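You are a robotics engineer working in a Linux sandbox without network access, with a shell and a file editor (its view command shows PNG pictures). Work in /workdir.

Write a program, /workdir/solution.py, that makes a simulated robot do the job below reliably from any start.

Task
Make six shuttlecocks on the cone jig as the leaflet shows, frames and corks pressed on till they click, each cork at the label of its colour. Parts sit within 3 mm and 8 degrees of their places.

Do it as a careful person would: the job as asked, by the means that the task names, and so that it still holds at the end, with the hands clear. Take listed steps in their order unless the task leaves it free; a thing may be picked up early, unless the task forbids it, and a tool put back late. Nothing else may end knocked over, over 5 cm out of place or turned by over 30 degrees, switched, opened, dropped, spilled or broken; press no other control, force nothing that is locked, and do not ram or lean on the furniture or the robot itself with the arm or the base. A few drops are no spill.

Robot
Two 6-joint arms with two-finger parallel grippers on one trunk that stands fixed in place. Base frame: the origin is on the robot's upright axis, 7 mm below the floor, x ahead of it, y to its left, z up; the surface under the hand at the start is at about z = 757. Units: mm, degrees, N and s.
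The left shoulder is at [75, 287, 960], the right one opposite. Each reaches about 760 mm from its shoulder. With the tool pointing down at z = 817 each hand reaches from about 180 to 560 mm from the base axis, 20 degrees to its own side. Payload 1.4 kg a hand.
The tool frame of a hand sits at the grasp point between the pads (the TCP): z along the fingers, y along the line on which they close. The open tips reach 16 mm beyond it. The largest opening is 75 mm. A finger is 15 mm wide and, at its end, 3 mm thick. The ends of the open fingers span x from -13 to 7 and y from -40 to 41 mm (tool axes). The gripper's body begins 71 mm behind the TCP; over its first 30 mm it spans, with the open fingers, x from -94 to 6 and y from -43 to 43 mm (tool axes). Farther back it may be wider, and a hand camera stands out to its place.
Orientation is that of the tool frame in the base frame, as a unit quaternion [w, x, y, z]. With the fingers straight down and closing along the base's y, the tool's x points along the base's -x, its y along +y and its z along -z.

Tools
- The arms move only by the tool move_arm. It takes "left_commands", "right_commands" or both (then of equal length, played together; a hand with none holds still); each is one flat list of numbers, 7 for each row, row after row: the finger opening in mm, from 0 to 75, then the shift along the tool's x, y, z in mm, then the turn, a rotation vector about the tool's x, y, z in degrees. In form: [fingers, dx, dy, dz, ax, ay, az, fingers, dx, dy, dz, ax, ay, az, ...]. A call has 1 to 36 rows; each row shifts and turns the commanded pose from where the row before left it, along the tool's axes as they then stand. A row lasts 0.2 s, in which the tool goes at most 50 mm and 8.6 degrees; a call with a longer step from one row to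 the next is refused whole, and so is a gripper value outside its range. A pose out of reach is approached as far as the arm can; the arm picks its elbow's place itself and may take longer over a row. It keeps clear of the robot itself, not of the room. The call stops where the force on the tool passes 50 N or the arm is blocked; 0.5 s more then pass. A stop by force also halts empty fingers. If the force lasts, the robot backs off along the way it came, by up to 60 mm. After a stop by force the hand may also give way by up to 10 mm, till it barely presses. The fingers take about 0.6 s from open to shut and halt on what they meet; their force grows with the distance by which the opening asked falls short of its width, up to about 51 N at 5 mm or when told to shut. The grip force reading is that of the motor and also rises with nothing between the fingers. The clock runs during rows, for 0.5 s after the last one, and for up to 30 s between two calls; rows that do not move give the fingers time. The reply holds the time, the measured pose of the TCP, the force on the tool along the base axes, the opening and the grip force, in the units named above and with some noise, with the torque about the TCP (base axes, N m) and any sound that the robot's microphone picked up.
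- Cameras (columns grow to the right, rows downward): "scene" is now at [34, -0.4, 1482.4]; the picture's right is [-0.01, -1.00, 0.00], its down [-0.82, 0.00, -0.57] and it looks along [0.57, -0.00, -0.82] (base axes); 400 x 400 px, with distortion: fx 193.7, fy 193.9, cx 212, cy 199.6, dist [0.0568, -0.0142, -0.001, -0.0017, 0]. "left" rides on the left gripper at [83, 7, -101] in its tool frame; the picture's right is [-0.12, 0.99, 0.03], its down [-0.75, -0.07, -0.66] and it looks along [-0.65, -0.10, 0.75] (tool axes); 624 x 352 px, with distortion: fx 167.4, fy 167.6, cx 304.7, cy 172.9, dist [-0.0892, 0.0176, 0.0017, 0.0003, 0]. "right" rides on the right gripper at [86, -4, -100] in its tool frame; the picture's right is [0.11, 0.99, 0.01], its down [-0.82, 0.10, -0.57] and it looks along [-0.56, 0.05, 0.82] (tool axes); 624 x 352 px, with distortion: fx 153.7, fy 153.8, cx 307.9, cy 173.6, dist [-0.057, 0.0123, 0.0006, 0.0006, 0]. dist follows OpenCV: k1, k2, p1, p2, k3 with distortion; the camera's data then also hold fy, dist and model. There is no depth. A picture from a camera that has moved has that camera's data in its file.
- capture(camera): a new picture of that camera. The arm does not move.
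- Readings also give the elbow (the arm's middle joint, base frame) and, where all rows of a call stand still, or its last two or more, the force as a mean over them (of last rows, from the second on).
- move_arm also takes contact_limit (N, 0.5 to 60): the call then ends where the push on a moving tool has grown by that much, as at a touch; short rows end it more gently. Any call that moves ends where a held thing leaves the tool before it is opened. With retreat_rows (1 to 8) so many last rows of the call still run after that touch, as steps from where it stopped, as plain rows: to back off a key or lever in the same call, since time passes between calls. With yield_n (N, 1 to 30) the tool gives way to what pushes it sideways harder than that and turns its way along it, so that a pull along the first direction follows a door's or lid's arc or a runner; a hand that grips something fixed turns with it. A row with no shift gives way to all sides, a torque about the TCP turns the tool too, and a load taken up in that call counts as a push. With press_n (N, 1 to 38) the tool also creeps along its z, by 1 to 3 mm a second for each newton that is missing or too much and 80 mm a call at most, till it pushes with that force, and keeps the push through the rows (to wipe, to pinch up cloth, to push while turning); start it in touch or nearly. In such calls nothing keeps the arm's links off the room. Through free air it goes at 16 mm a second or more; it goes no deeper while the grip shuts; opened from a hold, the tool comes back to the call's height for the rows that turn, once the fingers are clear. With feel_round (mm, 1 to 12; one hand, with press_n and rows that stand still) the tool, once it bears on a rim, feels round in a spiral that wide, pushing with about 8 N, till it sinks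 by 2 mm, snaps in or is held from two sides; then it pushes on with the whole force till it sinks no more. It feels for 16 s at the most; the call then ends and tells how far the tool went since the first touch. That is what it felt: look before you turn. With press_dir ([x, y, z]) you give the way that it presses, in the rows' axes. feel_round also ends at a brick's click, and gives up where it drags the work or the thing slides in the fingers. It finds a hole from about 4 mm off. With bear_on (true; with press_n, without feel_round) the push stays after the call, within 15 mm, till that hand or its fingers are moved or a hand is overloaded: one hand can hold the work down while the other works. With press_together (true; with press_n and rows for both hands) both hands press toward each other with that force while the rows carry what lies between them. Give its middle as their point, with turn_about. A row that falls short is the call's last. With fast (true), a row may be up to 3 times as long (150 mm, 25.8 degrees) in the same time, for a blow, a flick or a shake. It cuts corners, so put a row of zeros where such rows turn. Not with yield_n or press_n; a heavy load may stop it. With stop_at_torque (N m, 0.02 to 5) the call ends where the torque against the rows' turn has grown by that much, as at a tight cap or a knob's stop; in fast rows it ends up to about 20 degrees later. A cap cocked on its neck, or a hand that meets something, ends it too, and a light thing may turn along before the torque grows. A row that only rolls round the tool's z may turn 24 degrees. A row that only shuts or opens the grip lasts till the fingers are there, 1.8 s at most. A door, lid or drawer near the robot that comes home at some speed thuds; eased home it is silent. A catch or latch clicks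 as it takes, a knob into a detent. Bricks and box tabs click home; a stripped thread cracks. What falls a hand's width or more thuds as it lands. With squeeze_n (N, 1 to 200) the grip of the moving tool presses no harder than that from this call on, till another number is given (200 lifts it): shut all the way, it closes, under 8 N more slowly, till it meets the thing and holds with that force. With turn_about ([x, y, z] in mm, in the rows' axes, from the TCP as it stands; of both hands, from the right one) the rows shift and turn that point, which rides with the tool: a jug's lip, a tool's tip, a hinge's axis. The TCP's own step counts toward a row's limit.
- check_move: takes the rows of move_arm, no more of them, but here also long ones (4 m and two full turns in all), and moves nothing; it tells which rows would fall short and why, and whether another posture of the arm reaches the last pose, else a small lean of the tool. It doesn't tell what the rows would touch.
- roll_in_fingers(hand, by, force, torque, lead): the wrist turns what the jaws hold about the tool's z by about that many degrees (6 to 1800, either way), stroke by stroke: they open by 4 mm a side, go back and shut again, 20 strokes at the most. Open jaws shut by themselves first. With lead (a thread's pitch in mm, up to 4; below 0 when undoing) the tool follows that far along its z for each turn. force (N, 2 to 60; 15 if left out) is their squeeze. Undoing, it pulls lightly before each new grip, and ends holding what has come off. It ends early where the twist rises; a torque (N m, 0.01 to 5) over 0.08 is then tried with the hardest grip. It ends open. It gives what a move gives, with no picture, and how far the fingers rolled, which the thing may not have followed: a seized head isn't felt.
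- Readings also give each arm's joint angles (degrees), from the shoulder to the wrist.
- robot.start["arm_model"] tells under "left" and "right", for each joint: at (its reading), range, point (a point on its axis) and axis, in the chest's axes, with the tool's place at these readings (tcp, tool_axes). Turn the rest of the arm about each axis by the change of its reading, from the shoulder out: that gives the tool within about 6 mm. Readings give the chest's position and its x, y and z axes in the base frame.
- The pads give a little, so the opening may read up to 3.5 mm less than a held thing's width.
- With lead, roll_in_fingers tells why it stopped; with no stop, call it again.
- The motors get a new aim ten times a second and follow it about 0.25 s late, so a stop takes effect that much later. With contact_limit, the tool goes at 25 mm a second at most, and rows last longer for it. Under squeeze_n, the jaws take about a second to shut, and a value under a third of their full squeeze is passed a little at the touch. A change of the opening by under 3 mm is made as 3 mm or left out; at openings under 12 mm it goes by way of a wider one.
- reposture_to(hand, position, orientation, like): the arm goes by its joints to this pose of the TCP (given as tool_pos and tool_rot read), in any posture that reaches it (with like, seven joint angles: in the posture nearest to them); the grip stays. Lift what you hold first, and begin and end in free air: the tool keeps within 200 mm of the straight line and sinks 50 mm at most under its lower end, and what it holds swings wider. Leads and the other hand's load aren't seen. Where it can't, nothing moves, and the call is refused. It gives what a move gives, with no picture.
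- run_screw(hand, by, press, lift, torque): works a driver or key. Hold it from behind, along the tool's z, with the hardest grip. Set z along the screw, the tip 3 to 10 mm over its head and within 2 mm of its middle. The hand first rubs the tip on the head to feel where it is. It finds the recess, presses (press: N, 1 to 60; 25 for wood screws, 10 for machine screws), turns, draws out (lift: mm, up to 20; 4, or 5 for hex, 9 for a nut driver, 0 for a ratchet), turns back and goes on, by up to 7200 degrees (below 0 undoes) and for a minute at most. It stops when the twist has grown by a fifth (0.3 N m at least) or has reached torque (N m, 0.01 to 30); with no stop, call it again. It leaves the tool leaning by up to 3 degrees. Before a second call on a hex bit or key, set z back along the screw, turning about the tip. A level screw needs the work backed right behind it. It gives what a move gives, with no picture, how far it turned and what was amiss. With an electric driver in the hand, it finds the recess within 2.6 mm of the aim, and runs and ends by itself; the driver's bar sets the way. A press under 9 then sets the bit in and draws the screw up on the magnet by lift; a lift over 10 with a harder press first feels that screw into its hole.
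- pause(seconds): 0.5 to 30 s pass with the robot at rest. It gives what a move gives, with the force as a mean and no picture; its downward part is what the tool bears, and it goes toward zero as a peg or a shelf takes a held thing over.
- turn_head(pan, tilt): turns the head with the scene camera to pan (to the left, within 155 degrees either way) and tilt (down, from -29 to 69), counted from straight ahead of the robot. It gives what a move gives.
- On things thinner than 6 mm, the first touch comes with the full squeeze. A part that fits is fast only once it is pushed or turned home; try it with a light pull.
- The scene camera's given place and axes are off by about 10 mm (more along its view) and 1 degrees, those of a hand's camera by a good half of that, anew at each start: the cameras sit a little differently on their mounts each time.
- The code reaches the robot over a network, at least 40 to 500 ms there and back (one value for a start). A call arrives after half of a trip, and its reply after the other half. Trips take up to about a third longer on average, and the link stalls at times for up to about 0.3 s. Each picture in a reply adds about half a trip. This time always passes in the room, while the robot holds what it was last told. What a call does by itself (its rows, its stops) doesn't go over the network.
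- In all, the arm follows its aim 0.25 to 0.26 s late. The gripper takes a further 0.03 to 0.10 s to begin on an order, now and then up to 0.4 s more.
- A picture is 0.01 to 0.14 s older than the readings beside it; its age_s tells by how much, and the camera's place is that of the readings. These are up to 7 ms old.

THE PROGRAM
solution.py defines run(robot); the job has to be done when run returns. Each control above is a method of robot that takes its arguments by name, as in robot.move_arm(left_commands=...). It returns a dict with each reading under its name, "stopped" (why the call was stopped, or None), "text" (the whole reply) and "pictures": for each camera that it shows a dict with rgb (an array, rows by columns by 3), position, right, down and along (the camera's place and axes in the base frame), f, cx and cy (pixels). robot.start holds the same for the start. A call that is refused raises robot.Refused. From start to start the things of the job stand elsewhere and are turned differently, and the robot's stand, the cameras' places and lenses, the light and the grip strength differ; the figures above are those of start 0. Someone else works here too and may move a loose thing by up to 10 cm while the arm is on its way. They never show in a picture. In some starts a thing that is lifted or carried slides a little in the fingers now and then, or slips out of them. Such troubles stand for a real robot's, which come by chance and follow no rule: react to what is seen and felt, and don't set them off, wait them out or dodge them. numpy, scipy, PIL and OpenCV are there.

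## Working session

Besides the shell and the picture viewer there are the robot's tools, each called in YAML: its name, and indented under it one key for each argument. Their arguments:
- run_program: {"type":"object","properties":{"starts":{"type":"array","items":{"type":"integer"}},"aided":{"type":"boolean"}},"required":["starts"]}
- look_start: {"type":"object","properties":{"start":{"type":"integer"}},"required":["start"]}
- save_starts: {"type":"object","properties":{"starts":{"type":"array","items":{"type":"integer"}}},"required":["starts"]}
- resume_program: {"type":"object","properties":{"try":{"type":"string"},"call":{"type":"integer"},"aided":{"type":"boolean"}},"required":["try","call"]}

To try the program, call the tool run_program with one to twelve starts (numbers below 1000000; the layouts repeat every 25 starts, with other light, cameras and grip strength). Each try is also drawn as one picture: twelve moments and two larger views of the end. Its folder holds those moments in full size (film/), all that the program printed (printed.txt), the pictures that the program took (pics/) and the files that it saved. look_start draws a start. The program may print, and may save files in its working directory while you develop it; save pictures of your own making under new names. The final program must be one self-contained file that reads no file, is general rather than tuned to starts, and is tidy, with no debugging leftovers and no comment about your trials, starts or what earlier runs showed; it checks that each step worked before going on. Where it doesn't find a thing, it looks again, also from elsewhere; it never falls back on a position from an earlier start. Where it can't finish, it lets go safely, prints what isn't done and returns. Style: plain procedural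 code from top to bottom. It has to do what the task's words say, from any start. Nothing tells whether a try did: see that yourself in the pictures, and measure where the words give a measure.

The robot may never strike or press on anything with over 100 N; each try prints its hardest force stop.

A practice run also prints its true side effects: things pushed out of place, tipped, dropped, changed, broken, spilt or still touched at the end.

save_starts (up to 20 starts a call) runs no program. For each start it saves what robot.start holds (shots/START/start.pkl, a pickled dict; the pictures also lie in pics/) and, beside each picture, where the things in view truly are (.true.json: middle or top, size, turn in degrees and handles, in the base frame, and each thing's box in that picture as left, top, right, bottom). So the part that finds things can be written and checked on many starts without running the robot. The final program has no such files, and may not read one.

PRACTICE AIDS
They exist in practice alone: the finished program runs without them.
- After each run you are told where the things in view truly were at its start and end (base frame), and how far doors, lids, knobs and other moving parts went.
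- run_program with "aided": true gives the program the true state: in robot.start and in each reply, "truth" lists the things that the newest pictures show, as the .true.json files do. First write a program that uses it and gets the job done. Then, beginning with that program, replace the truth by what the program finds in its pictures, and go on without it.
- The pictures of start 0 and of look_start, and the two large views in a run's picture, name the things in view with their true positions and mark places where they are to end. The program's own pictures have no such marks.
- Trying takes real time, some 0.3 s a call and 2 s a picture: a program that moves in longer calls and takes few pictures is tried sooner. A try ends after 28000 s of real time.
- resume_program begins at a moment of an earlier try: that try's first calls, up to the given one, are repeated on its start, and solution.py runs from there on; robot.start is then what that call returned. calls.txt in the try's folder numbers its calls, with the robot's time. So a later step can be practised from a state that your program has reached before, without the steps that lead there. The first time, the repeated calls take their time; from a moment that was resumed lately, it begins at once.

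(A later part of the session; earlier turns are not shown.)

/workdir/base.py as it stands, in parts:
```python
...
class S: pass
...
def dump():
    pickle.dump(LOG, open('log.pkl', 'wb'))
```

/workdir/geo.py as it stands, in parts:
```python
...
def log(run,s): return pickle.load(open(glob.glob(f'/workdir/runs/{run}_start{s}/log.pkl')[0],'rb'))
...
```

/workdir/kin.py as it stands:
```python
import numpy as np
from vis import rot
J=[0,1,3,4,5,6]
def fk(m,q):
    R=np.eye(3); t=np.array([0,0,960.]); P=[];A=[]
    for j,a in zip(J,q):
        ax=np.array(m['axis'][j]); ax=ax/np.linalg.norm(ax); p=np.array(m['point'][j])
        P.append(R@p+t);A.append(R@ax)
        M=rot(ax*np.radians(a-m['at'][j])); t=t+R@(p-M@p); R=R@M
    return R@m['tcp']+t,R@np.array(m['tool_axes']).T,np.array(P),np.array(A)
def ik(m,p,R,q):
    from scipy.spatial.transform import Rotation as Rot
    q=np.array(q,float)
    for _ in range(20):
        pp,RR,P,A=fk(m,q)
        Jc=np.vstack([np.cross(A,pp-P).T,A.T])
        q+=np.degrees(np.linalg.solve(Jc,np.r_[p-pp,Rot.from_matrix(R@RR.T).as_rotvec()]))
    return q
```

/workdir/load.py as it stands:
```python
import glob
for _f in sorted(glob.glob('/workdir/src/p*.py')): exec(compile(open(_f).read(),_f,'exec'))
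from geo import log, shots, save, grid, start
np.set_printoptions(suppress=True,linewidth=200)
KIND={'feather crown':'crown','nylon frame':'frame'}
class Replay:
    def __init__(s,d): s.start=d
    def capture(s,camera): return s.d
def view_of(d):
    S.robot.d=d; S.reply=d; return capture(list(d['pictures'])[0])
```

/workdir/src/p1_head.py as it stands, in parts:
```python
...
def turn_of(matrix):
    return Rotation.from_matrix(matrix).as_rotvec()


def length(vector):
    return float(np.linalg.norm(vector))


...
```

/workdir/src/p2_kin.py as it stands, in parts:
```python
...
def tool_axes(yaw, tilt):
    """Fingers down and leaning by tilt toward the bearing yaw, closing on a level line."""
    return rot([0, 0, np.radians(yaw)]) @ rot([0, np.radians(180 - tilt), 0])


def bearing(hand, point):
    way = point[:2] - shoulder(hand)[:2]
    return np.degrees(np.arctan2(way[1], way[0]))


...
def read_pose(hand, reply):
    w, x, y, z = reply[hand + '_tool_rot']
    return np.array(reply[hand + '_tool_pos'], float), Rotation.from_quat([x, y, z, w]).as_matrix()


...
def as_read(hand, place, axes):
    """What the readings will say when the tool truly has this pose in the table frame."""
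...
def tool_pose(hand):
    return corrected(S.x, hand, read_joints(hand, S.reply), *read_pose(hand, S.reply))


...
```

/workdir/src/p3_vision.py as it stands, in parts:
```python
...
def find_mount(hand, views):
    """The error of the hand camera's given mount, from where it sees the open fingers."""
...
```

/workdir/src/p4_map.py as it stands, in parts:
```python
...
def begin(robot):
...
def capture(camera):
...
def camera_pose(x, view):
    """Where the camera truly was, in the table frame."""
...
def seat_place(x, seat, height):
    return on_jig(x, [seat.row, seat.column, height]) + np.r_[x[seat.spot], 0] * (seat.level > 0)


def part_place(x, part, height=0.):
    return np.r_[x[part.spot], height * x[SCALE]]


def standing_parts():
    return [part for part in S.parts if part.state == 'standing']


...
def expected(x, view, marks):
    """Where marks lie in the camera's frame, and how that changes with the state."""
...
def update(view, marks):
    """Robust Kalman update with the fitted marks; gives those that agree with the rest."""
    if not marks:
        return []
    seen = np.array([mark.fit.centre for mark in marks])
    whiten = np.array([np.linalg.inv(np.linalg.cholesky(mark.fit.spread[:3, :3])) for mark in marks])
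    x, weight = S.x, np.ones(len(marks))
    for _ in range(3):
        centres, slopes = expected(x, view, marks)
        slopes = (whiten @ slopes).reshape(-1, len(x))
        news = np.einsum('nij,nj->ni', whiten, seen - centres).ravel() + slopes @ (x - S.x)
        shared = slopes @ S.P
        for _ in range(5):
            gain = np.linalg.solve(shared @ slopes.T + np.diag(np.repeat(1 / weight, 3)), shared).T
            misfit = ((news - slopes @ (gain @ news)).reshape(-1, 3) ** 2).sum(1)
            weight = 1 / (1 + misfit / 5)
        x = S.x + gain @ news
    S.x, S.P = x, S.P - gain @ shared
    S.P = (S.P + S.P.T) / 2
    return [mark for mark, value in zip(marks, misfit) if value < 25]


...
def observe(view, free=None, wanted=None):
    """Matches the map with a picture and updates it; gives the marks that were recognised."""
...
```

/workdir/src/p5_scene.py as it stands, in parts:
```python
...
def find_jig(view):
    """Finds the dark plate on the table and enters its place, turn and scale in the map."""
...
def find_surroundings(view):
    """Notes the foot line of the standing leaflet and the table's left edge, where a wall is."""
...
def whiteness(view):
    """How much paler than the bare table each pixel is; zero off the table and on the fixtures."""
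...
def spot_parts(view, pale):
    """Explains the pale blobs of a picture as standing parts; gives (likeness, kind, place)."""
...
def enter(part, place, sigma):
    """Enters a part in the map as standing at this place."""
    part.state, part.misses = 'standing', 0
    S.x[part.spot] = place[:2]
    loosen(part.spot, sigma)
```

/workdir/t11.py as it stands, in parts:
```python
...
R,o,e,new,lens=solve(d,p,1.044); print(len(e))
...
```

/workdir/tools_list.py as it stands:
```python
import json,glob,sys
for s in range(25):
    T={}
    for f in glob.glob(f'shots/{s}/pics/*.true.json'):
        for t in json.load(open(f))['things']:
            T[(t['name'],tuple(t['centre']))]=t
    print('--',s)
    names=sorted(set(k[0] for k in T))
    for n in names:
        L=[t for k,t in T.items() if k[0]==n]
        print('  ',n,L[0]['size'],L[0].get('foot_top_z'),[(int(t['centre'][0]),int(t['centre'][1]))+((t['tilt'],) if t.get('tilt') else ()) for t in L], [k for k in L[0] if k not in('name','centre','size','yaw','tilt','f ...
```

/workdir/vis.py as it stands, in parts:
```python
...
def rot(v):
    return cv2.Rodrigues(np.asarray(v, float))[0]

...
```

```bash
cd /workdir && cat > t14.py <<'EOF'
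exec(open('load.py').read())
import time,sys,pickle
TS={0:.994,1:1.044,2:1.051,3:.948,4:.939,5:.931,6:.974,7:.954}
def maperr(truth):
    A=[];B=[]
    for t in truth:
        k=KIND.get(t['name'],'cork'); ps=[p for p in standing_parts() if p.kind==k]
        p=min(ps,key=lambda p:length(S.x[p.spot]-t['centre'][:2])); A.append(S.x[p.spot]); B.append(t['centre'][:2])
    A=np.array(A);B=np.array(B,float); ok=np.linalg.norm(A-B,axis=1)<50; A=A[ok];B=B[ok]
    a=A-A.mean(0);b=B-B.mean(0); z=(a@[1,1j]); w=(b@[1,1j]); m=np.vdot(z,w)/np.vdot(z,z)
    return (A-B).mean(0).round(1),round(abs(m),3),round(np.degrees(np.angle(m)),2),np.abs(z*m-w).max().round(1),np.abs(z*m-w).mean().round(2)
def setup(L):
    begin(Replay(L[0])); d=[d for d in L if d['tag']=='scene0'][0]
    v=view_of(d); find_jig(v); find_surroundings(v); observe(v); sp=spot_parts(v,whiteness(v))
    for k in KINDS:
        for p,s in zip([p for p in S.parts if p.kind==k],[s for s in sp if s[1]==k]): enter(p,s[2],30.)
    n=len(observe(v))
    return d['truth'],n,v
if __name__=='__main__':
  for st in map(int,sys.argv[1:]):
    L=log('006',st); T,n,sv=setup(L); print(st,'scene',n,maperr(T))
    for h in HANDS:
        ds=[d for d in L if d['tag']=='survey' and h in d['pictures']]
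        vs=[view_of(d) for d in ds]
        S.x[ARM[h]][MOUNT]=find_mount(h,[v for v in vs if v.opening>73])
        for v in vs:
            t=time.time(); e0,a0=camera_pose(S.x,v); ag=observe(v); e1,a1=camera_pose(S.x,v)
            print(' ',h,len(ag),'jump',(e1-e0).round(1),np.degrees(turn_of(a1@a0.T)).round(1),'s',S.x[0].round(3),TS[st],maperr(T),round(time.time()-t,1))
    print([(p.kind[:2],p.misses) for p in S.parts if p.misses],[p.hue.round(1) for p in S.parts if p.kind=='cork'])
EOF
python3 t14.py 0 1
```

```text
0 scene 27 (array([-3. , -3.1]), np.float64(0.991), np.float64(-0.15), np.float64(2.6), np.float64(0.96))
  left 13 jump [-3.2  1.9 -4.1] [-0.6 -1.6  0.6] s 1.011 0.994 (array([ 0.5, -4.2]), np.float64(0.986), np.float64(0.27), np.float64(1.7), np.float64(0.72)) 0.2
  left 18 jump [ 2.3 -3.8 -2.2] [ 0.2  0.1 -0.4] s 1.012 0.994 (array([ 3.9, -5.4]), np.float64(0.982), np.float64(0.48), np.float64(1.1), np.float64(0.52)) 0.2
  left 11 jump [-0.5 -1.  -0.6] [0.1 0.2 0.1] s 1.011 0.994 (array([ 2.7, -5.1]), np.float64(0.982), np.float64(0.42), np.float64(0.8), np.float64(0.45)) 0.1
  left 7 jump [-0.4  1.6 -0.7] [-0.3  0.1  0.3] s 1.01 0.994 (array([ 2.6, -5.5]), np.float64(0.983), np.float64(0.32), np.float64(0.9), np.float64(0.5)) 0.1
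  left 6 jump [-0.5 -0.4 -0.8] [ 0.   0.  -0.2] s 1.009 0.994 (array([ 2.6, -5.6]), np.float64(0.984), np.float64(0.27), np.float64(1.1), np.float64(0.56)) 0.1
  left 13 jump [-0.8 -0.2 -1.2] [0.1 0.  0.1] s 1.009 0.994 (array([ 2.4, -5.8]), np.float64(0.984), np.float64(0.26), np.float64(1.1), np.float64(0.59)) 0.2
  left 11 jump [0.1 0.1 0. ] [-0.  -0.2  0. ] s 1.009 0.994 (array([ 2.3, -6. ]), np.float64(0.984), np.float64(0.23), np.float64(1.4), np.float64(0.65)) 0.2
  right 16 jump [ -7.   -1.5 -11.6] [ 0.1 -6.1 -1.1] s 1.009 0.994 (array([ 6.6, -3.2]), np.float64(0.984), np.float64(-0.07), np.float64(0.7), np.float64(0.46)) 0.3
  right 16 jump [ 0.9  4.  -3.1] [0.3 0.2 0.2] s 1.009 0.994 (array([ 8.8, -2.3]), np.float64(0.985), np.float64(-0.24), np.float64(0.7), np.float64(0.42)) 0.2
  right 12 jump [ 0.5  1.2 -2.2] [0.1 0.  0. ] s 1.008 0.994 (array([ 8.4, -2.3]), np.float64(0.986), np.float64(-0.17), np.float64(0.9), np.float64(0.43)) 0.2
  right 6 jump [-1.2 -1.7  0.2] [-0.   0.2 -0.2] s 1.008 0.994 (array([ 8.6, -2.2]), np.float64(0.986), np.float64(-0.22), np.float64(0.9), np.float64(0.42)) 0.1
  right 15 jump [ 0.8 -0.1 -1. ] [ 0.  -0.2  0.2] s 1.007 0.994 (array([ 8.5, -2.2]), np.float64(0.987), np.float64(-0.17), np.float64(0.8), np.float64(0.43)) 0.2
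  right 19 jump [-1.1 -0.5  0. ] [ 0.   0.1 -0.3] s 1.008 0.994 (array([ 8.3, -2.2]), np.float64(0.987), np.float64(-0.11), np.float64(0.8), np.float64(0.44)) 0.3
  right 7 jump [ 0.1 -0.2 -0.2] [-0.1 -0.   0.1] s 1.008 0.994 (array([ 8.3, -2.3]), np.float64(0.987), np.float64(-0.11), np.float64(0.8), np.float64(0.42)) 0.1
[] [array([-0.7,  1. , -0.2]), array([ 19.1,  -6.8, -12.3]), array([-2.2, -0.1,  2.3]), array([-4.2, -0.1,  4.4]), array([ 0.3, -0.1, -0.3]), array([-0.9,  1.2, -0.3])]
1 scene 26 (array([2.9, 2.7]), np.float64(0.993), np.float64(-0.25), np.float64(1.6), np.float64(0.84))
  left 14 jump [ 2.2  7.8 -6.8] [-0.9 -3.2 -0.7] s 1.06 1.044 (array([7.8, 0.2]), np.float64(0.983), np.float64(0.09), np.float64(1.7), np.float64(0.8)) 0.3
  left 17 jump [ 1.  -4.2 -2.7] [-0.1 -0.1 -0.4] s 1.062 1.044 (array([10.3, -1. ]), np.float64(0.981), np.float64(0.37), np.float64(1.6), np.float64(0.75)) 0.3
  left 7 jump [-1.5 -1.8 -1.6] [-0.2  0.2 -0. ] s 1.06 1.044 (array([ 9.8, -0.7]), np.float64(0.982), np.float64(0.2), np.float64(1.6), np.float64(0.71)) 0.1
  left 5 jump [-0.5  1.6 -0.8] [-0.2  0.1  0.4] s 1.058 1.044 (array([ 9.4, -0.9]), np.float64(0.984), np.float64(0.12), np.float64(1.5), np.float64(0.69)) 0.1
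  left 9 jump [-0.7 -0.2 -0.6] [ 0.1  0.  -0.2] s 1.058 1.044 (array([ 9.3, -0.8]), np.float64(0.984), np.float64(0.1), np.float64(1.5), np.float64(0.68)) 0.2
  left 16 jump [-0.4 -0.1 -1.5] [-0.  -0.1  0. ] s 1.058 1.044 (array([ 9.1, -1. ]), np.float64(0.984), np.float64(0.09), np.float64(1.4), np.float64(0.67)) 0.3
  left 7 jump [-0.2  0.5  0.7] [0.  0.  0.1] s 1.058 1.044 (array([ 9.3, -1.1]), np.float64(0.984), np.float64(0.11), np.float64(1.4), np.float64(0.67)) 0.1
  right 17 jump [  3.4  -9.3 -10.6] [ 2.5 -3.1  2.2] s 1.058 1.044 (array([10.1,  1.3]), np.float64(0.985), np.float64(0.08), np.float64(1.1), np.float64(0.46)) 0.3
  right 15 jump [ 2.4  1.2 -2.3] [-0.1 -0.   0.2] s 1.058 1.044 (array([11.1,  1.6]), np.float64(0.985), np.float64(-0.1), np.float64(1.2), np.float64(0.53)) 0.2
  right 9 jump [-0.4  1.2 -1.3] [-0.   0.1  0.1] s 1.058 1.044 (array([11.3,  1.6]), np.float64(0.985), np.float64(-0.08), np.float64(1.2), np.float64(0.55)) 0.1
  right 5 jump [ 0.  -1.4 -0.5] [ 0.1  0.  -0.3] s 1.057 1.044 (array([11.2,  1.8]), np.float64(0.986), np.float64(-0.06), np.float64(1.3), np.float64(0.63)) 0.1
  right 13 jump [ 0.4  0.5 -0.9] [ 0.2 -0.1  0.3] s 1.057 1.044 (array([11. ,  1.6]), np.float64(0.986), np.float64(-0.04), np.float64(1.2), np.float64(0.56)) 0.2
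  right 19 jump [-0.4 -0.9 -0.2] [-0.1  0.1 -0.3] s 1.057 1.044 (array([10.9,  1.6]), np.float64(0.986), np.float64(-0.02), np.float64(1.3), np.float64(0.55)) 0.3
  right 10 jump [ 0.1  0.7 -0.1] [-0.1 -0.   0.1] s 1.057 1.044 (array([10.9,  1.6]), np.float64(0.986), np.float64(-0.01), np.float64(1.3), np.float64(0.54)) 0.2
[('fr', 2)] [array([-4.1,  5.3, -1.2]), array([11.3, -6. , -5.3]), array([-12.8,   0.2,  12.6]), array([0., 0., 0.]), array([-5.7,  7.6, -1.9]), array([-6. ,  0.2,  5.8])]
```

```bash
cd /workdir && python3 - <<'EOF'
import re
p=open('src/p4_map.py').read()
p=p.replace("""        centres, slopes = expected(x, view, marks)
        slopes = (whiten @ slopes).reshape(-1, len(x))
        news = np.einsum('nij,nj->ni', whiten, seen - centres).ravel() + slopes @ (x - S.x)
""","""        centres, slopes = expected(x, view, marks)
        slopes[..., SCALE] -= seen
        slopes = (whiten @ slopes).reshape(-1, len(x))
        news = np.einsum('nij,nj->ni', whiten, seen * x[SCALE] - centres).ravel() + slopes @ (x - S.x)
""").replace("""    seen = np.array([mark.fit.centre for mark in marks])
""","""    seen = np.array([mark.fit.centre for mark in marks]) / S.x[SCALE]
""")
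open('src/p4_map.py','w').write(p)
EOF
sed -i 's/return (A-B).mean(0).round(1),round(abs(m),3),round(np.degrees(np.angle(m)),2),np.abs(z\*m-w).max().round(1),np.abs(z\*m-w).mean().round(2)/return "%s m%.3f a%.2f max%.1f mean%.2f"%((A-B).mean(0).round(1),abs(m),np.degrees(np.angle(m)),np.abs(z*m-w).max(),np.abs(z*m-w).mean())/' t14.py; python3 t14.py 0 1 2 3 4 5 6 7 | awk '{c[NR]=$0} END{for(i=1;i<=NR;i++){k=(i-1)%16; if(i<=16||k==0||k==1||k==8||k==14||k==15)print c[i]}}' | cut -c1-200
```

```text
0 scene 27 [-0.4 -3.8] m0.985 a-0.15 max2.5 mean0.93
  left 13 jump [-2.2  0.7 -4.3] [-0.5 -1.6  0.7] s 1.008 0.994 [ 1.8 -4.5] m0.987 a0.20 max1.6 mean0.68 0.2
  left 18 jump [-0.4 -6.1 -7.1] [ 0.2  0.1 -0.2] s 0.99 0.994 [ 0.8 -3.6] m1.002 a0.15 max1.2 mean0.51 0.2
  left 10 jump [-0.6  0.7  0.9] [ 0.2  0.2 -0. ] s 0.992 0.994 [ 0.6 -3.4] m1.000 a0.27 max0.8 mean0.42 0.1
  left 7 jump [-0.6  0.3 -0.3] [-0.2  0.1  0.2] s 0.992 0.994 [ 0.3 -3.4] m1.001 a0.24 max0.8 mean0.41 0.1
  left 6 jump [1.3 0.3 0.7] [-0.1 -0.  -0.2] s 0.994 0.994 [ 0.7 -3.5] m0.999 a0.26 max0.7 mean0.41 0.1
  left 14 jump [-0.4  1.  -0.5] [ 0.1 -0.   0.1] s 0.994 0.994 [ 0.5 -3.5] m0.999 a0.22 max0.8 mean0.41 0.2
  left 11 jump [-0.4 -1.  -0.1] [-0. -0. -0.] s 0.994 0.994 [ 0.2 -3.7] m0.999 a0.17 max0.8 mean0.44 0.2
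  right 16 jump [ -6.2   2.3 -16.1] [ 0.1 -6.1 -1. ] s 0.994 0.994 [ 4.9 -2.3] m0.999 a-0.18 max0.7 mean0.42 0.3
  right 18 jump [-0.2  1.9 -2.2] [0.2 0.3 0.1] s 0.993 0.994 [ 5.5 -1.4] m1.000 a-0.19 max0.7 mean0.37 0.2
  right 13 jump [-0.2  0.7 -1.9] [0.  0.1 0. ] s 0.992 0.994 [ 5.1 -1.2] m1.002 a-0.15 max0.8 mean0.39 0.2
  right 7 jump [-1.4 -0.5  0.1] [-0.   0.3 -0.1] s 0.992 0.994 [ 5.6 -1.4] m1.001 a-0.21 max0.7 mean0.38 0.1
  right 15 jump [ 2.3 -0.1  1.2] [ 0.  -0.3  0.3] s 0.994 0.994 [ 6.1 -1.6] m1.000 a-0.26 max0.7 mean0.38 0.2
  right 19 jump [-0.5 -1.8  0.6] [-0.1  0.  -0.3] s 0.995 0.994 [ 6.1 -1.8] m0.999 a-0.20 max0.7 mean0.38 0.3
  right 7 jump [-0.1  0.3 -0.1] [-0.1  0.   0.2] s 0.995 0.994 [ 6.1 -1.8] m0.999 a-0.21 max0.7 mean0.39 0.1
[] [array([-0.7,  1. , -0.2]), array([ 19. ,  -6.8, -12.3]), array([-2.2, -0.1,  2.3]), array([-4.2, -0.1,  4.3]), array([12.1, -3.8, -8.3]), array([-0.9,  1.2, -0.3])]
1 scene 26 [3.6 2.8] m0.994 a-0.27 max1.6 mean0.78
  left 14 jump [  2.    3.9 -10.4] [-0.9 -3.2 -0.6] s 1.045 1.044 [6.6 1.3] m0.996 a0.06 max1.7 mean0.80 0.3
  right 17 jump [  3.   -4.9 -15.4] [ 2.5 -3.1  2.2] s 1.042 1.044 [8.2 2.5] m0.999 a0.08 max1.2 mean0.55 0.3
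  right 10 jump [-0.2  1.3 -0.2] [-0.1  0.1  0.2] s 1.045 1.044 [8.9 2.1] m0.996 a-0.07 max1.2 mean0.47 0.2
[('fr', 2)] [array([-4.1,  5.3, -1.2]), array([11.3, -6. , -5.3]), array([-12.7,   0.2,  12.5]), array([0., 0., 0.]), array([-5.6,  7.5, -1.9]), array([-6. ,  0.2,  5.7])]
2 scene 24 [-0.4 -8.5] m0.993 a0.18 max9.7 mean2.25
  left 12 jump [-1.7 -4.3  0.7] [-0.7 -1.   0.7] s 1.055 1.051 [-1.5 -7.9] m0.992 a0.28 max10.5 mean2.38 0.2
  right 16 jump [  1.1 -12.    3.6] [1.  2.5 2.2] s 1.052 1.051 [-2.4 -4.6] m1.000 a0.59 max1.2 mean0.50 0.3
  right 16 jump [-0.6  0.1 -0. ] [ 0.   0.2 -0. ] s 1.055 1.051 [-2.6 -6. ] m0.996 a0.53 max0.9 mean0.44 0.2
[] [array([-4.4,  5.5, -1.2]), array([-1.4, -0.1,  1.4]), array([0., 0., 0.]), array([-2.7,  3.6, -0.8]), array([-3.4, -0.3,  3.7]), array([ 2.5, -1. , -1.5])]
3 scene 27 [-8.5  2.6] m1.027 a-1.25 max6.2 mean1.81
  left 12 jump [ -5.7  -3.3 -10.4] [-0.  -0.5  0.6] s 0.927 0.948 [-4.2  4.3] m1.024 a-0.58 max3.4 mean1.09 0.3
  right 15 jump [-0.9  9.3 -3.7] [ 0.7  0.9 -4.3] s 0.947 0.948 [-2.5  3.8] m1.004 a-0.24 max0.9 mean0.43 0.3
  right 6 jump [ 0.  -0.1  0.1] [-0.  0. -0.] s 0.953 0.948 [-1.8  3.1] m0.998 a-0.20 max1.3 mean0.48 0.1
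[] [array([12. , -5.5, -6.4]), array([-5.1, -0. ,  5.1]), array([-13.1,  -0.7,  13.8]), array([-4.1,  5.3, -1.2]), array([-6. ,  8.1, -2.1]), array([ 6.5, -2.8, -3.7])]
4 scene 23 [0.9 5.9] m1.009 a-0.43 max9.6 mean3.84
  left 16 jump [-1.6 -3.6 -9.4] [ 0.  -2.8  2.8] s 0.925 0.939 [2.6 5.5] m1.014 a0.17 max9.0 mean1.97 0.3
  right 16 jump [ 4.6 -2.4  0.8] [-2.8  0.6  5.3] s 0.941 0.939 [2.7 2.1] m1.001 a0.42 max1.7 mean0.56 0.3
  right 14 jump [-0.2  0.6 -0. ] [0.1 0.1 0. ] s 0.944 0.939 [2.9 0.9] m0.998 a0.34 max1.0 mean0.50 0.2
[] [array([-0.3,  0.4, -0.1]), array([-0.5,  0.6, -0.1]), array([-0.3,  0.1,  0.3]), array([ 0.4, -0.1, -0.3]), array([0., 0., 0.]), array([ 0.4, -0.1, -0.2])]
5 scene 26 [10.5  8.2] m0.988 a-0.47 max2.5 mean1.27
  left 8 jump [-0.5  7.6  9.3] [ 0.  -1.4  0.1] s 0.939 0.931 [8.1 5.3] m0.995 a-0.68 max1.6 mean0.77 0.2
  right 15 jump [7.4 3.  7.6] [ 0.   1.8 -0.1] s 0.926 0.931 [3.  5.6] m1.005 a-0.12 max1.2 mean0.69 0.3
  right 19 jump [-0.1  0.6  0.1] [-0.   0.1  0.1] s 0.932 0.931 [3.3 4.1] m0.998 a-0.04 max0.8 mean0.52 0.2
[] [array([-0.6,  0. ,  0.6]), array([-1.1,  0.1,  1. ]), array([ 1.5, -0.5, -1. ]), array([-0.7,  1.2, -0.5]), array([ 4.7, -2. , -2.6]), array([-0.2,  0.3, -0.1])]
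6 scene 27 [ 2.4 20.9] m1.022 a-1.84 max2.6 mean1.00
  left 15 jump [-1.4  7.8 -2.9] [1.6 0.6 1.4] s 0.95 0.974 [ 2.7 20. ] m1.027 a-1.36 max1.7 mean0.71 0.3
  right 18 jump [ 5.  13.6  4.1] [-0.6  0.4  0.6] s 0.973 0.974 [ 2.  14.4] m1.002 a-0.96 max1.0 mean0.51 0.3
  right 15 jump [-0.3  0.8  0.3] [-0.   0.1  0. ] s 0.977 0.974 [ 1.5 13.8] m0.998 a-0.88 max0.9 mean0.49 0.2
[] [array([ 2.3, -0.9, -1.3]), array([-1.5,  2.5, -1. ]), array([-0.7, -0. ,  0.7]), array([ 7.9, -3.5, -4.3]), array([-0.7,  1.3, -0.6]), array([-5.1, -0.2,  5.3])]
7 scene 27 [5.1 8.5] m0.995 a-0.42 max1.3 mean0.61
  left 13 jump [3.2 4.6 8.4] [ 3.9  3.5 -0.5] s 0.953 0.954 [2.2 8.2] m1.002 a-0.97 max1.5 mean0.58 0.3
  right 16 jump [-0.3  5.2 -0.2] [ 0.8 -3.8  0.6] s 0.962 0.954 [3.4 8.6] m0.991 a-1.11 max0.7 mean0.45 0.3
  right 10 jump [ 0.1  0.6 -0.6] [-0.   0.   0.1] s 0.961 0.954 [4.5 9.3] m0.992 a-1.01 max1.1 mean0.47 0.2
[] [array([-12.3,  16.9,  -4.6]), array([14.9, -6. , -8.9]), array([-2.7, -0.4,  3.1]), array([ 7.1, -2.8, -4.3]), array([-3.8, -0.6,  4.4]), array([-2. ,  2.7, -0.7])]
```

```bash
cd /workdir && df -h . | tail -1 && rm -f V.pkl V7.pkl && mkdir -p old && mv t[0-9].py t10.py t11.py vis.py kin.py e[123].py base.py tools_list.py old/ 2>/dev/null; cat > src/p6_move.py <<'EOF'
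# ---------------------------------------------------------------- moving

def play(hand, rows, **options):
    """Plays rows of (shift, turn) on one arm; tells whether they ran to their end."""
    for first in range(0, len(rows), 36):
        commands = [float(value) for row in rows[first:first + 36] for value in (S.opening[hand], *row)]
        S.reply = S.robot.move_arm(**{hand + '_commands': commands}, **options)
        if S.reply['stopped']:
            return False
    return True


def rows_through(hand, poses, step):
    """Rows that lead from where the tool is read through poses in the table frame."""
    place, axes = read_pose(hand, S.reply)
    rows = []
    for pose in poses:
        goal, goal_axes = as_read(hand, *pose)
        turn = turn_of(axes.T @ goal_axes)
        count = int(max(length(goal - place) / step, np.degrees(length(turn)) / 8)) + 1
        rows += [np.r_[(goal - place) @ axes @ rot(turn * i / count), np.degrees(turn)] / count
                 for i in range(count)]
        place, axes = goal, goal_axes
    return rows


def move(hand, *poses, step=40., **options):
    return play(hand, rows_through(hand, poses, step) + [np.zeros(6)], **options)


def shift(hand, way, step=40., **options):
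    """Shifts the commanded pose along the table's axes."""
    count = int(length(way) / step) + 1
    row = np.r_[way @ tool_pose(hand)[1] / count, 0, 0, 0]
    return play(hand, [row] * count + [np.zeros(6)] * 2, **options)


def set_opening(hand, opening, **options):
    S.opening[hand] = opening
    play(hand, [np.zeros(6)] * 3, **options)


def look(hand):
    return observe(capture(hand))


EOF
cat > dev.py <<'EOF'


# ---------------------------------------------------------------- development harness
import pickle, traceback, time
np.set_printoptions(suppress=True, linewidth=200, precision=1)
class Rec:
    def __init__(s, robot):
        s.robot, s.start, s.Refused, s.log = robot, robot.start, robot.Refused, []
        s.note('start', {}, robot.start)
    def note(s, name, kw, r):
        d = dict(r); d['pictures'] = {c: {k: v for k, v in p.items() if k != 'rgb'} for c, p in (r.get('pictures') or {}).items()}
        if r.get('truth'): s.truth = r['truth']
        s.log.append((name, kw, d))
    def __getattr__(s, name):
        def call(**kw):
            r = getattr(s.robot, name)(**kw); s.note(name, kw, r); return r
        return call
NOTES = []
def say(*a):
    NOTES.append('[%d] ' % (len(S.robot.log) - 1) + ' '.join('%.2f' % v if isinstance(v, (float, np.floating)) else str(v) for v in a))
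def harness(main):
    def run(robot):
        rec = Rec(robot)
        try: main(rec)
        except Exception: NOTES.append(traceback.format_exc()); print(NOTES[-1][-600:])
        pickle.dump(rec.log, open('log.pkl', 'wb')); open('notes.txt', 'w').write('\n'.join(NOTES) + '\n')
    return run
EOF
cat > x0.py <<'EOF'
def pose_at(hand, p, tilt=10., dyaw=0.):
    p = np.array(p, float); return p, tool_axes(bearing(hand, p) + dyaw, tilt)
def xpark(hand): move(hand, pose_at(hand, [260, 320 if hand == 'left' else -400, 310]))
def xsurvey(robot):
    begin(robot)
    for h in HANDS: xpark(h)
    S.reply = robot.turn_head(pan=0, tilt=58)
    v = capture('scene'); find_jig(v); find_surroundings(v); observe(v); sp = spot_parts(v, whiteness(v))
    for k in KINDS:
        for p, s in zip([p for p in S.parts if p.kind == k], [s for s in sp if s[1] == k]): enter(p, s[2], 30.)
    observe(v)
    for h in HANDS:
        vs = []
        for x, y, z, t, dy in ((400, 250, 210, 10, -15), (420, 100, 170, 10, 0), (330, 150, 130, 20, 25), (430, 300, 130, 5, -20)):
            move(h, pose_at(h, [x, y * SIDE[h], z], t, dy * SIDE[h])); vs.append(capture(h))
        S.x[ARM[h]][MOUNT] = find_mount(h, vs)
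        say(h, [len(observe(v)) for v in vs]); xpark(h)
    say('scale', S.x[0], 'jig', S.x[JIG])
def err(hand, pose):
    p, R = tool_pose(hand); return np.r_[p - pose[0], np.degrees(turn_of(R @ pose[1].T))]
def state(hand):
    r = S.reply; return tool_pose(hand)[0], np.array(r[hand + '_contact_force']), r[hand + '_opening'], r[hand + '_grasp_force'], r['stopped'], [l for l in r['text'].split('\n') if 'sound' in l or 'click' in l or 'heard' in l]
def settle(hand, pose, n=3):
    for i in range(n):
        move(hand, pose); e = err(hand, pose)
        if length(e[:2]) < .4 and abs(e[2]) < 1: break
    return e
def near_truth(p, r=30):
    return [(t['name'][:9], t['centre'], t['foot_top_z'], t.get('tilt')) for t in S.robot.truth if length(np.array(t['centre'][:2]) - p[:2]) < r]
EOF
cat > x1.py <<'EOF'
TIPS = {'crown': 28.5, 'frame': 27., 'cork': 2.5}
def grip_pose(hand, xy, height, tilt, yaw):
    R = tool_axes(yaw, tilt); p = np.r_[xy[:2], 0.] - R @ [-1., 0, 12.]
    p[2] = height + max(-(R @ c)[2] for c in ([5, 0, 16.3], [-7.5, 0, 13.6]))
    return p, R
def up(pose, d): return pose[0] + d * UP, pose[1]
def main(robot):
    xsurvey(robot); h = 'right'; seat = S.seats[5]; s = S.x[0]
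    for kind in KINDS:
        part = min([p for p in standing_parts() if p.kind == kind], key=lambda p: length(S.x[p.spot] - [400, -200]))
        xy = S.x[part.spot].copy(); yaw = bearing(h, xy); tilt = 15
        S.opening[h] = {'crown': 60, 'frame': 45, 'cork': 42}[kind]
        g = lambda: grip_pose(h, S.x[part.spot], TIPS[kind] * s, tilt, yaw)
        move(h, up(g(), 110), up(g(), 45)); say(kind, xy, 'hover', err(h, up(g(), 45)), len(look(h)), err(h, up(g(), 45)))
        move(h, up(g(), 15), step=12); say('mid', err(h, up(g(), 15)), len(look(h)), err(h, up(g(), 15)))
        move(h, g(), step=6); say('low', err(h, g()), len(look(h)), err(h, g()), near_truth(xy))
        p, R = tool_pose(h); rel = R.T @ (part_place(S.x, part) - p)
        set_opening(h, 0., squeeze_n=20); say('grip', state(h), rel); part.state = 'held'; look(h); say(near_truth(xy)); rel[1] = 0
        move(h, up(g(), 130)); look(h); say('lifted', state(h), near_truth(xy))
        R2 = tool_axes(bearing(h, seat_place(S.x, seat, 0)), tilt)
        t = lambda: (seat_place(S.x, seat, SEATED[kind]) - R2 @ rel, R2)
        move(h, up(t(), 100)); move(h, up(t(), 45)); say('over', err(h, up(t(), 45)), len(look(h)), err(h, up(t(), 45)))
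        move(h, up(t(), 12), step=10); say('near', err(h, up(t(), 12)), len(look(h)), err(h, up(t(), 12)), near_truth(t()[0]))
        say(settle(h, up(t(), 9)))
        for i in range(5 if kind == 'crown' else 14):
            shift(h, -2.5 * UP); say('  down', err(h, t()), state(h)[1:])
        look(h); say(near_truth(t()[0])); say(S.reply['text'])
        if kind != 'crown': shift(h, 20 * UP); say('  up', err(h, t()), state(h)[1:])
        set_opening(h, 60.); move(h, up(t(), 50)); seat.level += 1; say(len(look(h)), near_truth(t()[0])); move(h, up(t(), 100))
run = harness(main)
EOF
cat > b.sh <<'EOF'
#!/bin/bash
cd /workdir; cat src/p*.py dev.py "$@" > solution.py; python3 -c "import solution"
EOF
chmod +x b.sh; ./b.sh x0.py x1.py
```

```text
/dev/vda        252G  1.9G   80G   3% /
```

run_program:
  starts: [0]
  aided: true

```text
start 0: the program ran to its end; ended at 168 s after 126 calls; force stops 0; side effects: none; picture: runs/008_start0/film.png
truly, at the start (base frame, mm): feather crown middle [332.0, -172.0, 777.0], turned 72.0 degrees; feather crown middle [730.0, 280.0, 777.0], turned 27.0 degrees; feather crown middle [388.0, 275.0, 777.0], turned 166.0 degrees; feather crown middle [337.0, -264.0, 777.0], turned -21.0 degrees; feather crown middle [598.0, 70.0, 777.0], turned 123.0 degrees; feather crown middle [528.0, 377.0, 777.0], turned 80.0 degrees; nylon frame middle [524.0, 220.0, 777.0], turned 136.0 degrees; green-striped cork middle [415.0, -333.0, 768.0], turned -113.0 degrees; nylon frame middle [248.0, -191.0, 777.0], turned 53.0 degrees; green-striped cork middle [466.0, -246.0, 768.0], turned -54.0 degrees; nylon frame middle [324.0, -89.0, 777.0], turned 7.0 degrees; blue-striped cork middle [346.0, -336.0, 768.0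], turned 29.0 degrees; nylon frame middle [294.0, 161.0, 777.0], turned 49.0 degrees; blue-striped cork middle [571.0, -222.0, 768.0], turned 80.0 degrees; nylon frame middle [602.0, -60.0, 777.0], turned 76.0 degrees; red-striped cork middle [552.0, -459.0, 768.0], turned 119.0 degrees
truly, at the end (base frame, mm): feather crown middle [419.0, -57.0, 791.0], turned 78.0 degrees; feather crown middle [730.0, 280.0, 777.0], turned 27.0 degrees; feather crown middle [388.0, 275.0, 777.0], turned 166.0 degrees; feather crown middle [337.0, -264.0, 777.0], turned -21.0 degrees; feather crown middle [598.0, 70.0, 777.0], turned 123.0 degrees; feather crown middle [528.0, 377.0, 777.0], turned 80.0 degrees; nylon frame middle [524.0, 220.0, 777.0], turned 136.0 degrees; green-striped cork middle [415.0, -333.0, 768.0], turned -113.0 degrees; nylon frame middle [248.0, -191.0, 777.0], turned 53.0 degrees; green-striped cork middle [453.0, -28.0, 781.0], turned -173.0 degrees; nylon frame middle [419.0, -57.0, 828.0], turned 1.0 degrees; blue-striped cork middle [346.0, -336.0, 768.0], turned 29.0 degrees; nylon frame middle [294.0, 161.0, 777.0], turned 49.0 degrees; blue-striped cork middle [571.0, -222.0, 768.0], turned 80.0 degrees; nylon frame middle [602.0, -60.0, 777.0], turned 76.0 degrees; red-striped cork middle [552.0, -459.0, 768.0], turned 119.0 degrees
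```

```bash
cd /workdir && sed 's/array//g' runs/008_start0/notes.txt | grep -v '^\(left\|chest\|head\|right_\(tool\|joint\|elbow\)\)' | cut -c1-210
```

```text
[12] left [14, 17, 16, 13]
[21] right [17, 17, 19, 14]
[22] scale 0.99 jig [472.4  33.9  -0. ]
[24] crown [ 339.6 -175.1] hover [-1.3 -2.5  4.3  0.3 -0.1 -0.6] 15 [-1.2 -2.5  4.8  0.4 -0.1 -0.7]
[26] mid [ 0.3  1.6 -0.9 -0.2  0.3  0.4] 13 [ 0.6  0.9 -1.1 -0.3  0.3  0.3]
[28] low [-0.2  1.1 -0.8 -0.  -0.1  0. ] 13 [-0.1  1.  -0.5  0.  -0.1 -0. ] [('feather c', [332.0, -172.0, 777.0], [757.0, 796.0], 0)]
[29] grip (([ 336.1, -176.2,   44.8]), ([-0.2,  0.2,  0.3]), 39.7, 18.1, None, []) [ 8.1 -1.  44.3]
[30] [('feather c', [332.0, -171.0, 777.0], [757.0, 796.0], 0)]
[32] lifted (([ 337.6, -175.4,  171.9]), ([-1.7, -0.2, -2.9]), 39.7, 18.0, None, []) [('feather c', [334.0, -170.0, 903.0], [883.0, 923.0], 0)]
[35] over [-1.7 -0.6  1.8  0.2 -0.3  0.1] 14 [-1.3 -1.7  1.3  0.1 -0.3  0.1]
[37] near [-2.5 -1.4  0.3 -0.1  0.1  0.2] 12 [-2.3 -1.8  0.1 -0.1  0.1  0.2] [('feather c', [417.0, -59.0, 801.0], [781.0, 821.0], 0)]
[40] [-0.4  0.2 -2.6 -0.1  0.2 -0.2]
[41]   down [-0.5  0.1  4.9 -0.   0.1 -0.2] (([ 1.5,  1.4, -0.3]), 39.7, 17.7, None, [])
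[42]   down [-0.5  0.2  3.   0.1 -0.1 -0.2] (([1.8, 0.5, 0.8]), 39.7, 17.8, None, [])
[43]   down [ 0.   0.7  2.6  0.2 -0.3 -0.2] (([ 0.9, -0.3,  1.4]), 39.7, 17.6, None, [])
[44]   down [ 0.2  0.4  2.   0.2 -0.3 -0.2] (([ 1. , -0.2,  3.7]), 39.7, 18.0, None, [])
[45]   down [ 0.3  0.4  1.9  0.2 -0.3 -0.2] (([1.4, 0.2, 4.6]), 39.7, 17.7, None, [])
[46] [('feather c', [419.0, -56.0, 791.0], [771.0, 811.0], 0)]
[46] t: 63.7
right_contact_force: [1.4, 0.2, 4.6]
right_mean force: [1.81, 0.54, 5.45]
right_moment: [-0.04, 0.0, 0.01]
right_opening: 39.7
right_grasp_force: 17.7
right joints allow a turn about the tool's z of: [120.0, -120.0]
[49] 14 [('feather c', [419.0, -56.0, 791.0], [771.0, 811.0], 0)]
[52] frame [331.5 -91.9] hover [-0.6  1.6  6.5  0.5 -0.4  0. ] 12 [-0.4  1.7  7.1  0.6 -0.5 -0.1]
[54] mid [-0.2  0.8 -0.8 -0.1 -0.1 -0.2] 9 [-0.4  1.  -0.8 -0.  -0.1 -0.1]
[56] low [ 0.   0.1  0.6 -0.1 -0.1 -0.1] 8 [-0.4  0.7  0.6 -0.1 -0.1  0.1] [('nylon fra', [324.0, -89.0, 777.0], [757.0, 797.0], 0)]
[57] grip (([327. , -94.1,  42.7]), ([-0.7, -0.7,  0.1]), 25.5, 19.0, None, []) [ 7.7 -0.8 44. ]
[58] [('nylon fra', [324.0, -89.0, 777.0], [757.0, 797.0], 0)]
[60] lifted (([329.7, -94.9, 168.4]), ([-0.5, -0.2, -0.1]), 25.5, 19.5, None, []) [('nylon fra', [327.0, -88.0, 902.0], [882.0, 923.0], 0)]
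[63] over [-4.4 -2.9 -1.4  0.   0.4 -0.3] 15 [-4.9 -2.6 -1.6  0.   0.5 -0.3]
[65] near [ 2.3  0.7  0.4 -0.3 -0.2  0.2] 13 [ 3.3 -0.7  0.2 -0.3 -0.3 -0.1] [('feather c', [419.0, -56.0, 791.0], [771.0, 811.0], 0), ('nylon fra', [425.0, -56.0, 840.0], [820.0, 860.0], 0)]
[68] [ 0.2 -0.5 -1.7  0.   0.1 -0.1]
[69]   down [ 0.5 -0.3  7.1  0.   0.1 -0.1] (([2.4, 0.6, 0.3]), 25.5, 19.0, None, [])
[70]   down [-0.8  1.3  5.9  0.2  0.  -0.1] (([ 0.2, -0.4,  0.1]), 25.5, 19.9, None, [])
[71]   down [-0.5  1.1  3.9  0.3 -0.2 -0.1] (([ 1.2, -0.1,  1.9]), 25.5, 19.3, None, [])
[72]   down [-0.3  1.1  2.8  0.3 -0.2 -0.1] (([0.9, 1. , 0.1]), 25.5, 19.4, None, [])
[73]   down [-0.3  0.8  1.8  0.3 -0.3 -0.2] (([0.4, 0. , 0.4]), 25.5, 19.2, None, [])
[74]   down [-0.7  0.5  1.3  0.2 -0.2 -0.1] (([1.8, 0.7, 3.6]), 25.3, 18.5, None, [])
[75]   down [-0.7  0.3  1.1  0.2 -0.2 -0.1] (([ 1.6, -0.1,  3.8]), 25.3, 19.0, None, [])
[76]   down [-0.9  0.5  0.9  0.2 -0.3 -0.1] (([1.4, 0.2, 5.3]), 25.3, 18.6, None, [])
[77]   down [-0.9  0.5  0.8  0.2 -0.3 -0.1] (([1.7, 1.5, 5.8]), 25.3, 18.5, None, [])
[78]   down [-0.9  0.2  0.9  0.3 -0.4 -0.1] (([0.9, 0.1, 5.8]), 25.3, 18.5, None, [])
[79]   down [-1.  -0.2  0.7  0.3 -0.4 -0.1] (([ 1.1, -1. ,  8.8]), 25.3, 19.1, None, [])
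[80]   down [-1.  -0.2  0.6  0.3 -0.4 -0.1] (([1.7, 1. , 9.3]), 25.3, 18.8, None, [])
[81]   down [-1.4 -0.1  0.6  0.6 -0.8 -0.1] (([-0.1, -1.2,  9.3]), 25.3, 18.2, None, [])
[82]   down [-1.2 -0.3  0.4  0.6 -0.8 -0.1] (([ 1. ,  0.7, 10.7]), 25.3, 18.5, None, [])
[83] [('feather c', [420.0, -56.0, 791.0], [771.0, 811.0], 0), ('nylon fra', [421.0, -56.0, 828.0], [808.0, 848.0], 0)]
[83] t: 110.7
right_contact_force: [1.0, 0.7, 10.7]
right_mean force: [1.47, 0.45, 12.46]
right_moment: [0.06, -0.05, 0.01]
right_opening: 25.3
right_grasp_force: 18.5
right joints allow a turn about the tool's z of: [120.0, -120.0]
[84]   up [-1.  -0.7  1.5  0.5 -0.8 -0. ] (([-2.5, -1.8,  0.4]), 25.3, 19.0, None, [])
[87] 15 [('feather c', [420.0, -56.0, 791.0], [771.0, 811.0], 0), ('nylon fra', [420.0, -56.0, 828.0], [808.0, 848.0], 0)]
[90] cork [ 475.  -249.3] hover [-1.8  4.1  9.9  0.3 -0.2  0.3] 10 [-2.1  3.7  9.3  0.3 -0.2  0.3]
[92] mid [ 0.5 -1.4 -0.1  0.2 -0.2  0.1] 8 [ 0.5  0.6 -0.   0.2 -0.2  0.4]
[94] low [ 1.7 -0.5  0.3  0.1 -0.1  0. ] 6 [ 1.6 -0.7  0.2  0.1 -0.   0. ] [('green-str', [466.0, -246.0, 768.0], [757.0, 780.0], 0)]
[95] grip (([ 472.5, -250.2,   18.2]), ([3.8, 0.1, 1.3]), 25.3, 20.5, None, []) [ 2.6  0.9 19.7]
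[96] [('green-str', [467.0, -247.0, 768.0], [757.0, 780.0], 0)]
[98] lifted (([ 472.6, -250.5,  143.7]), ([-2.5, -0.2, -1.8]), 25.3, 20.0, None, []) [('green-str', [467.0, -247.0, 893.0], [882.0, 905.0], 1)]
[101] over [-2.3  2.1  1.8  0.   0.1  0.2] 15 [-2.2  1.7  2.   0.1  0.1  0.1]
[103] near [-1.8  0.1 -0.5  0.1  0.1  0.1] 13 [-2.4  1.1 -0.6  0.1  0.1  0.3] [('feather c', [420.0, -56.0, 791.0], [771.0, 811.0], 0), ('green-str', [418.0, -55.0, 864.0], [853.0, 876.0], 0), ('nylon fra', [42
[106] [-0.  -0.4 -0.5 -0.   0.1 -0. ]
[107]   down [ 1.4  0.3  8.2  0.2 -0.3 -0. ] (([-0.2,  0.7,  0.5]), 25.3, 20.3, None, [])
[108]   down [ 1.8  0.4  7.2  0.4 -0.4 -0. ] (([-0.2, -0.6,  0.4]), 25.3, 19.8, None, [])
[109]   down [ 1.8  0.6  7.   0.4 -0.5 -0. ] (([0.9, 2. , 3.4]), 25.3, 20.3, None, [])
[110]   down [ 2.3  0.5  6.9  0.4 -0.5 -0.1] (([1.9, 1.3, 4.2]), 25.3, 20.4, None, [])
[111]   down [ 2.6  0.8  6.9  0.4 -0.6 -0.1] (([2. , 1.5, 4.5]), 25.3, 20.3, None, [])
[112]   down [ 2.9  1.   7.   0.7 -1.  -0.1] (([0.9, 1.1, 6.1]), 25.3, 19.8, None, [])
[113]   down [ 3.4  1.   6.6  0.9 -1.2 -0.1] (([2. , 0.9, 7.3]), 25.3, 19.7, None, [])
[114]   down [ 3.8  1.9  6.5  0.9 -1.4  0. ] (([2.4, 1.9, 8.1]), 25.3, 19.8, None, [])
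[115]   down [ 4.9  2.7  6.1  1.2 -1.7 -0.1] (([3. , 1.6, 9.4]), 25.3, 20.1, None, [])
[116]   down [ 5.4  3.1  6.   1.4 -2.1 -0.1] (([-0.1,  0.1,  9.7]), 25.3, 19.9, None, [])
[117]   down [ 6.   3.4  6.2  1.6 -2.5 -0.1] (([1. , 0.4, 9.8]), 25.3, 20.0, None, [])
[118]   down [ 6.8  4.   5.7  1.8 -2.7 -0. ] (([ 0.6,  0.4, 10. ]), 25.3, 19.2, None, [])
[119]   down [ 8.7  5.4  5.1  2.1 -3.2 -0. ] (([ 0.5,  0.3, 11.9]), 25.3, 20.4, None, [])
[120]   down [ 9.8  6.1  4.5  2.3 -3.5 -0. ] (([ 0.7,  0.3, 11.8]), 25.3, 19.6, None, [])
[121] [('feather c', [420.0, -56.0, 791.0], [771.0, 811.0], 0), ('green-str', [432.0, -48.0, 859.0], [846.0, 871.0], 3), ('nylon fra', [421.0, -56.0, 828.0], [807.0, 849.0], 2)]
[121] t: 161.0
right_contact_force: [0.7, 0.3, 11.8]
right_mean force: [1.12, 0.58, 11.73]
right_moment: [-0.03, 0.06, -0.01]
right_opening: 25.3
right_grasp_force: 19.6
right joints allow a turn about the tool's z of: [120.0, -120.0]
[122]   up [ 3.4  2.1  6.2  1.3 -1.8  0. ] (([-6.4, -3.5,  2.3]), 25.3, 20.1, None, [])
[125] 13 [('feather c', [419.0, -57.0, 791.0], [771.0, 811.0], 0), ('nylon fra', [419.0, -57.0, 828.0], [808.0, 848.0], 0)]
```

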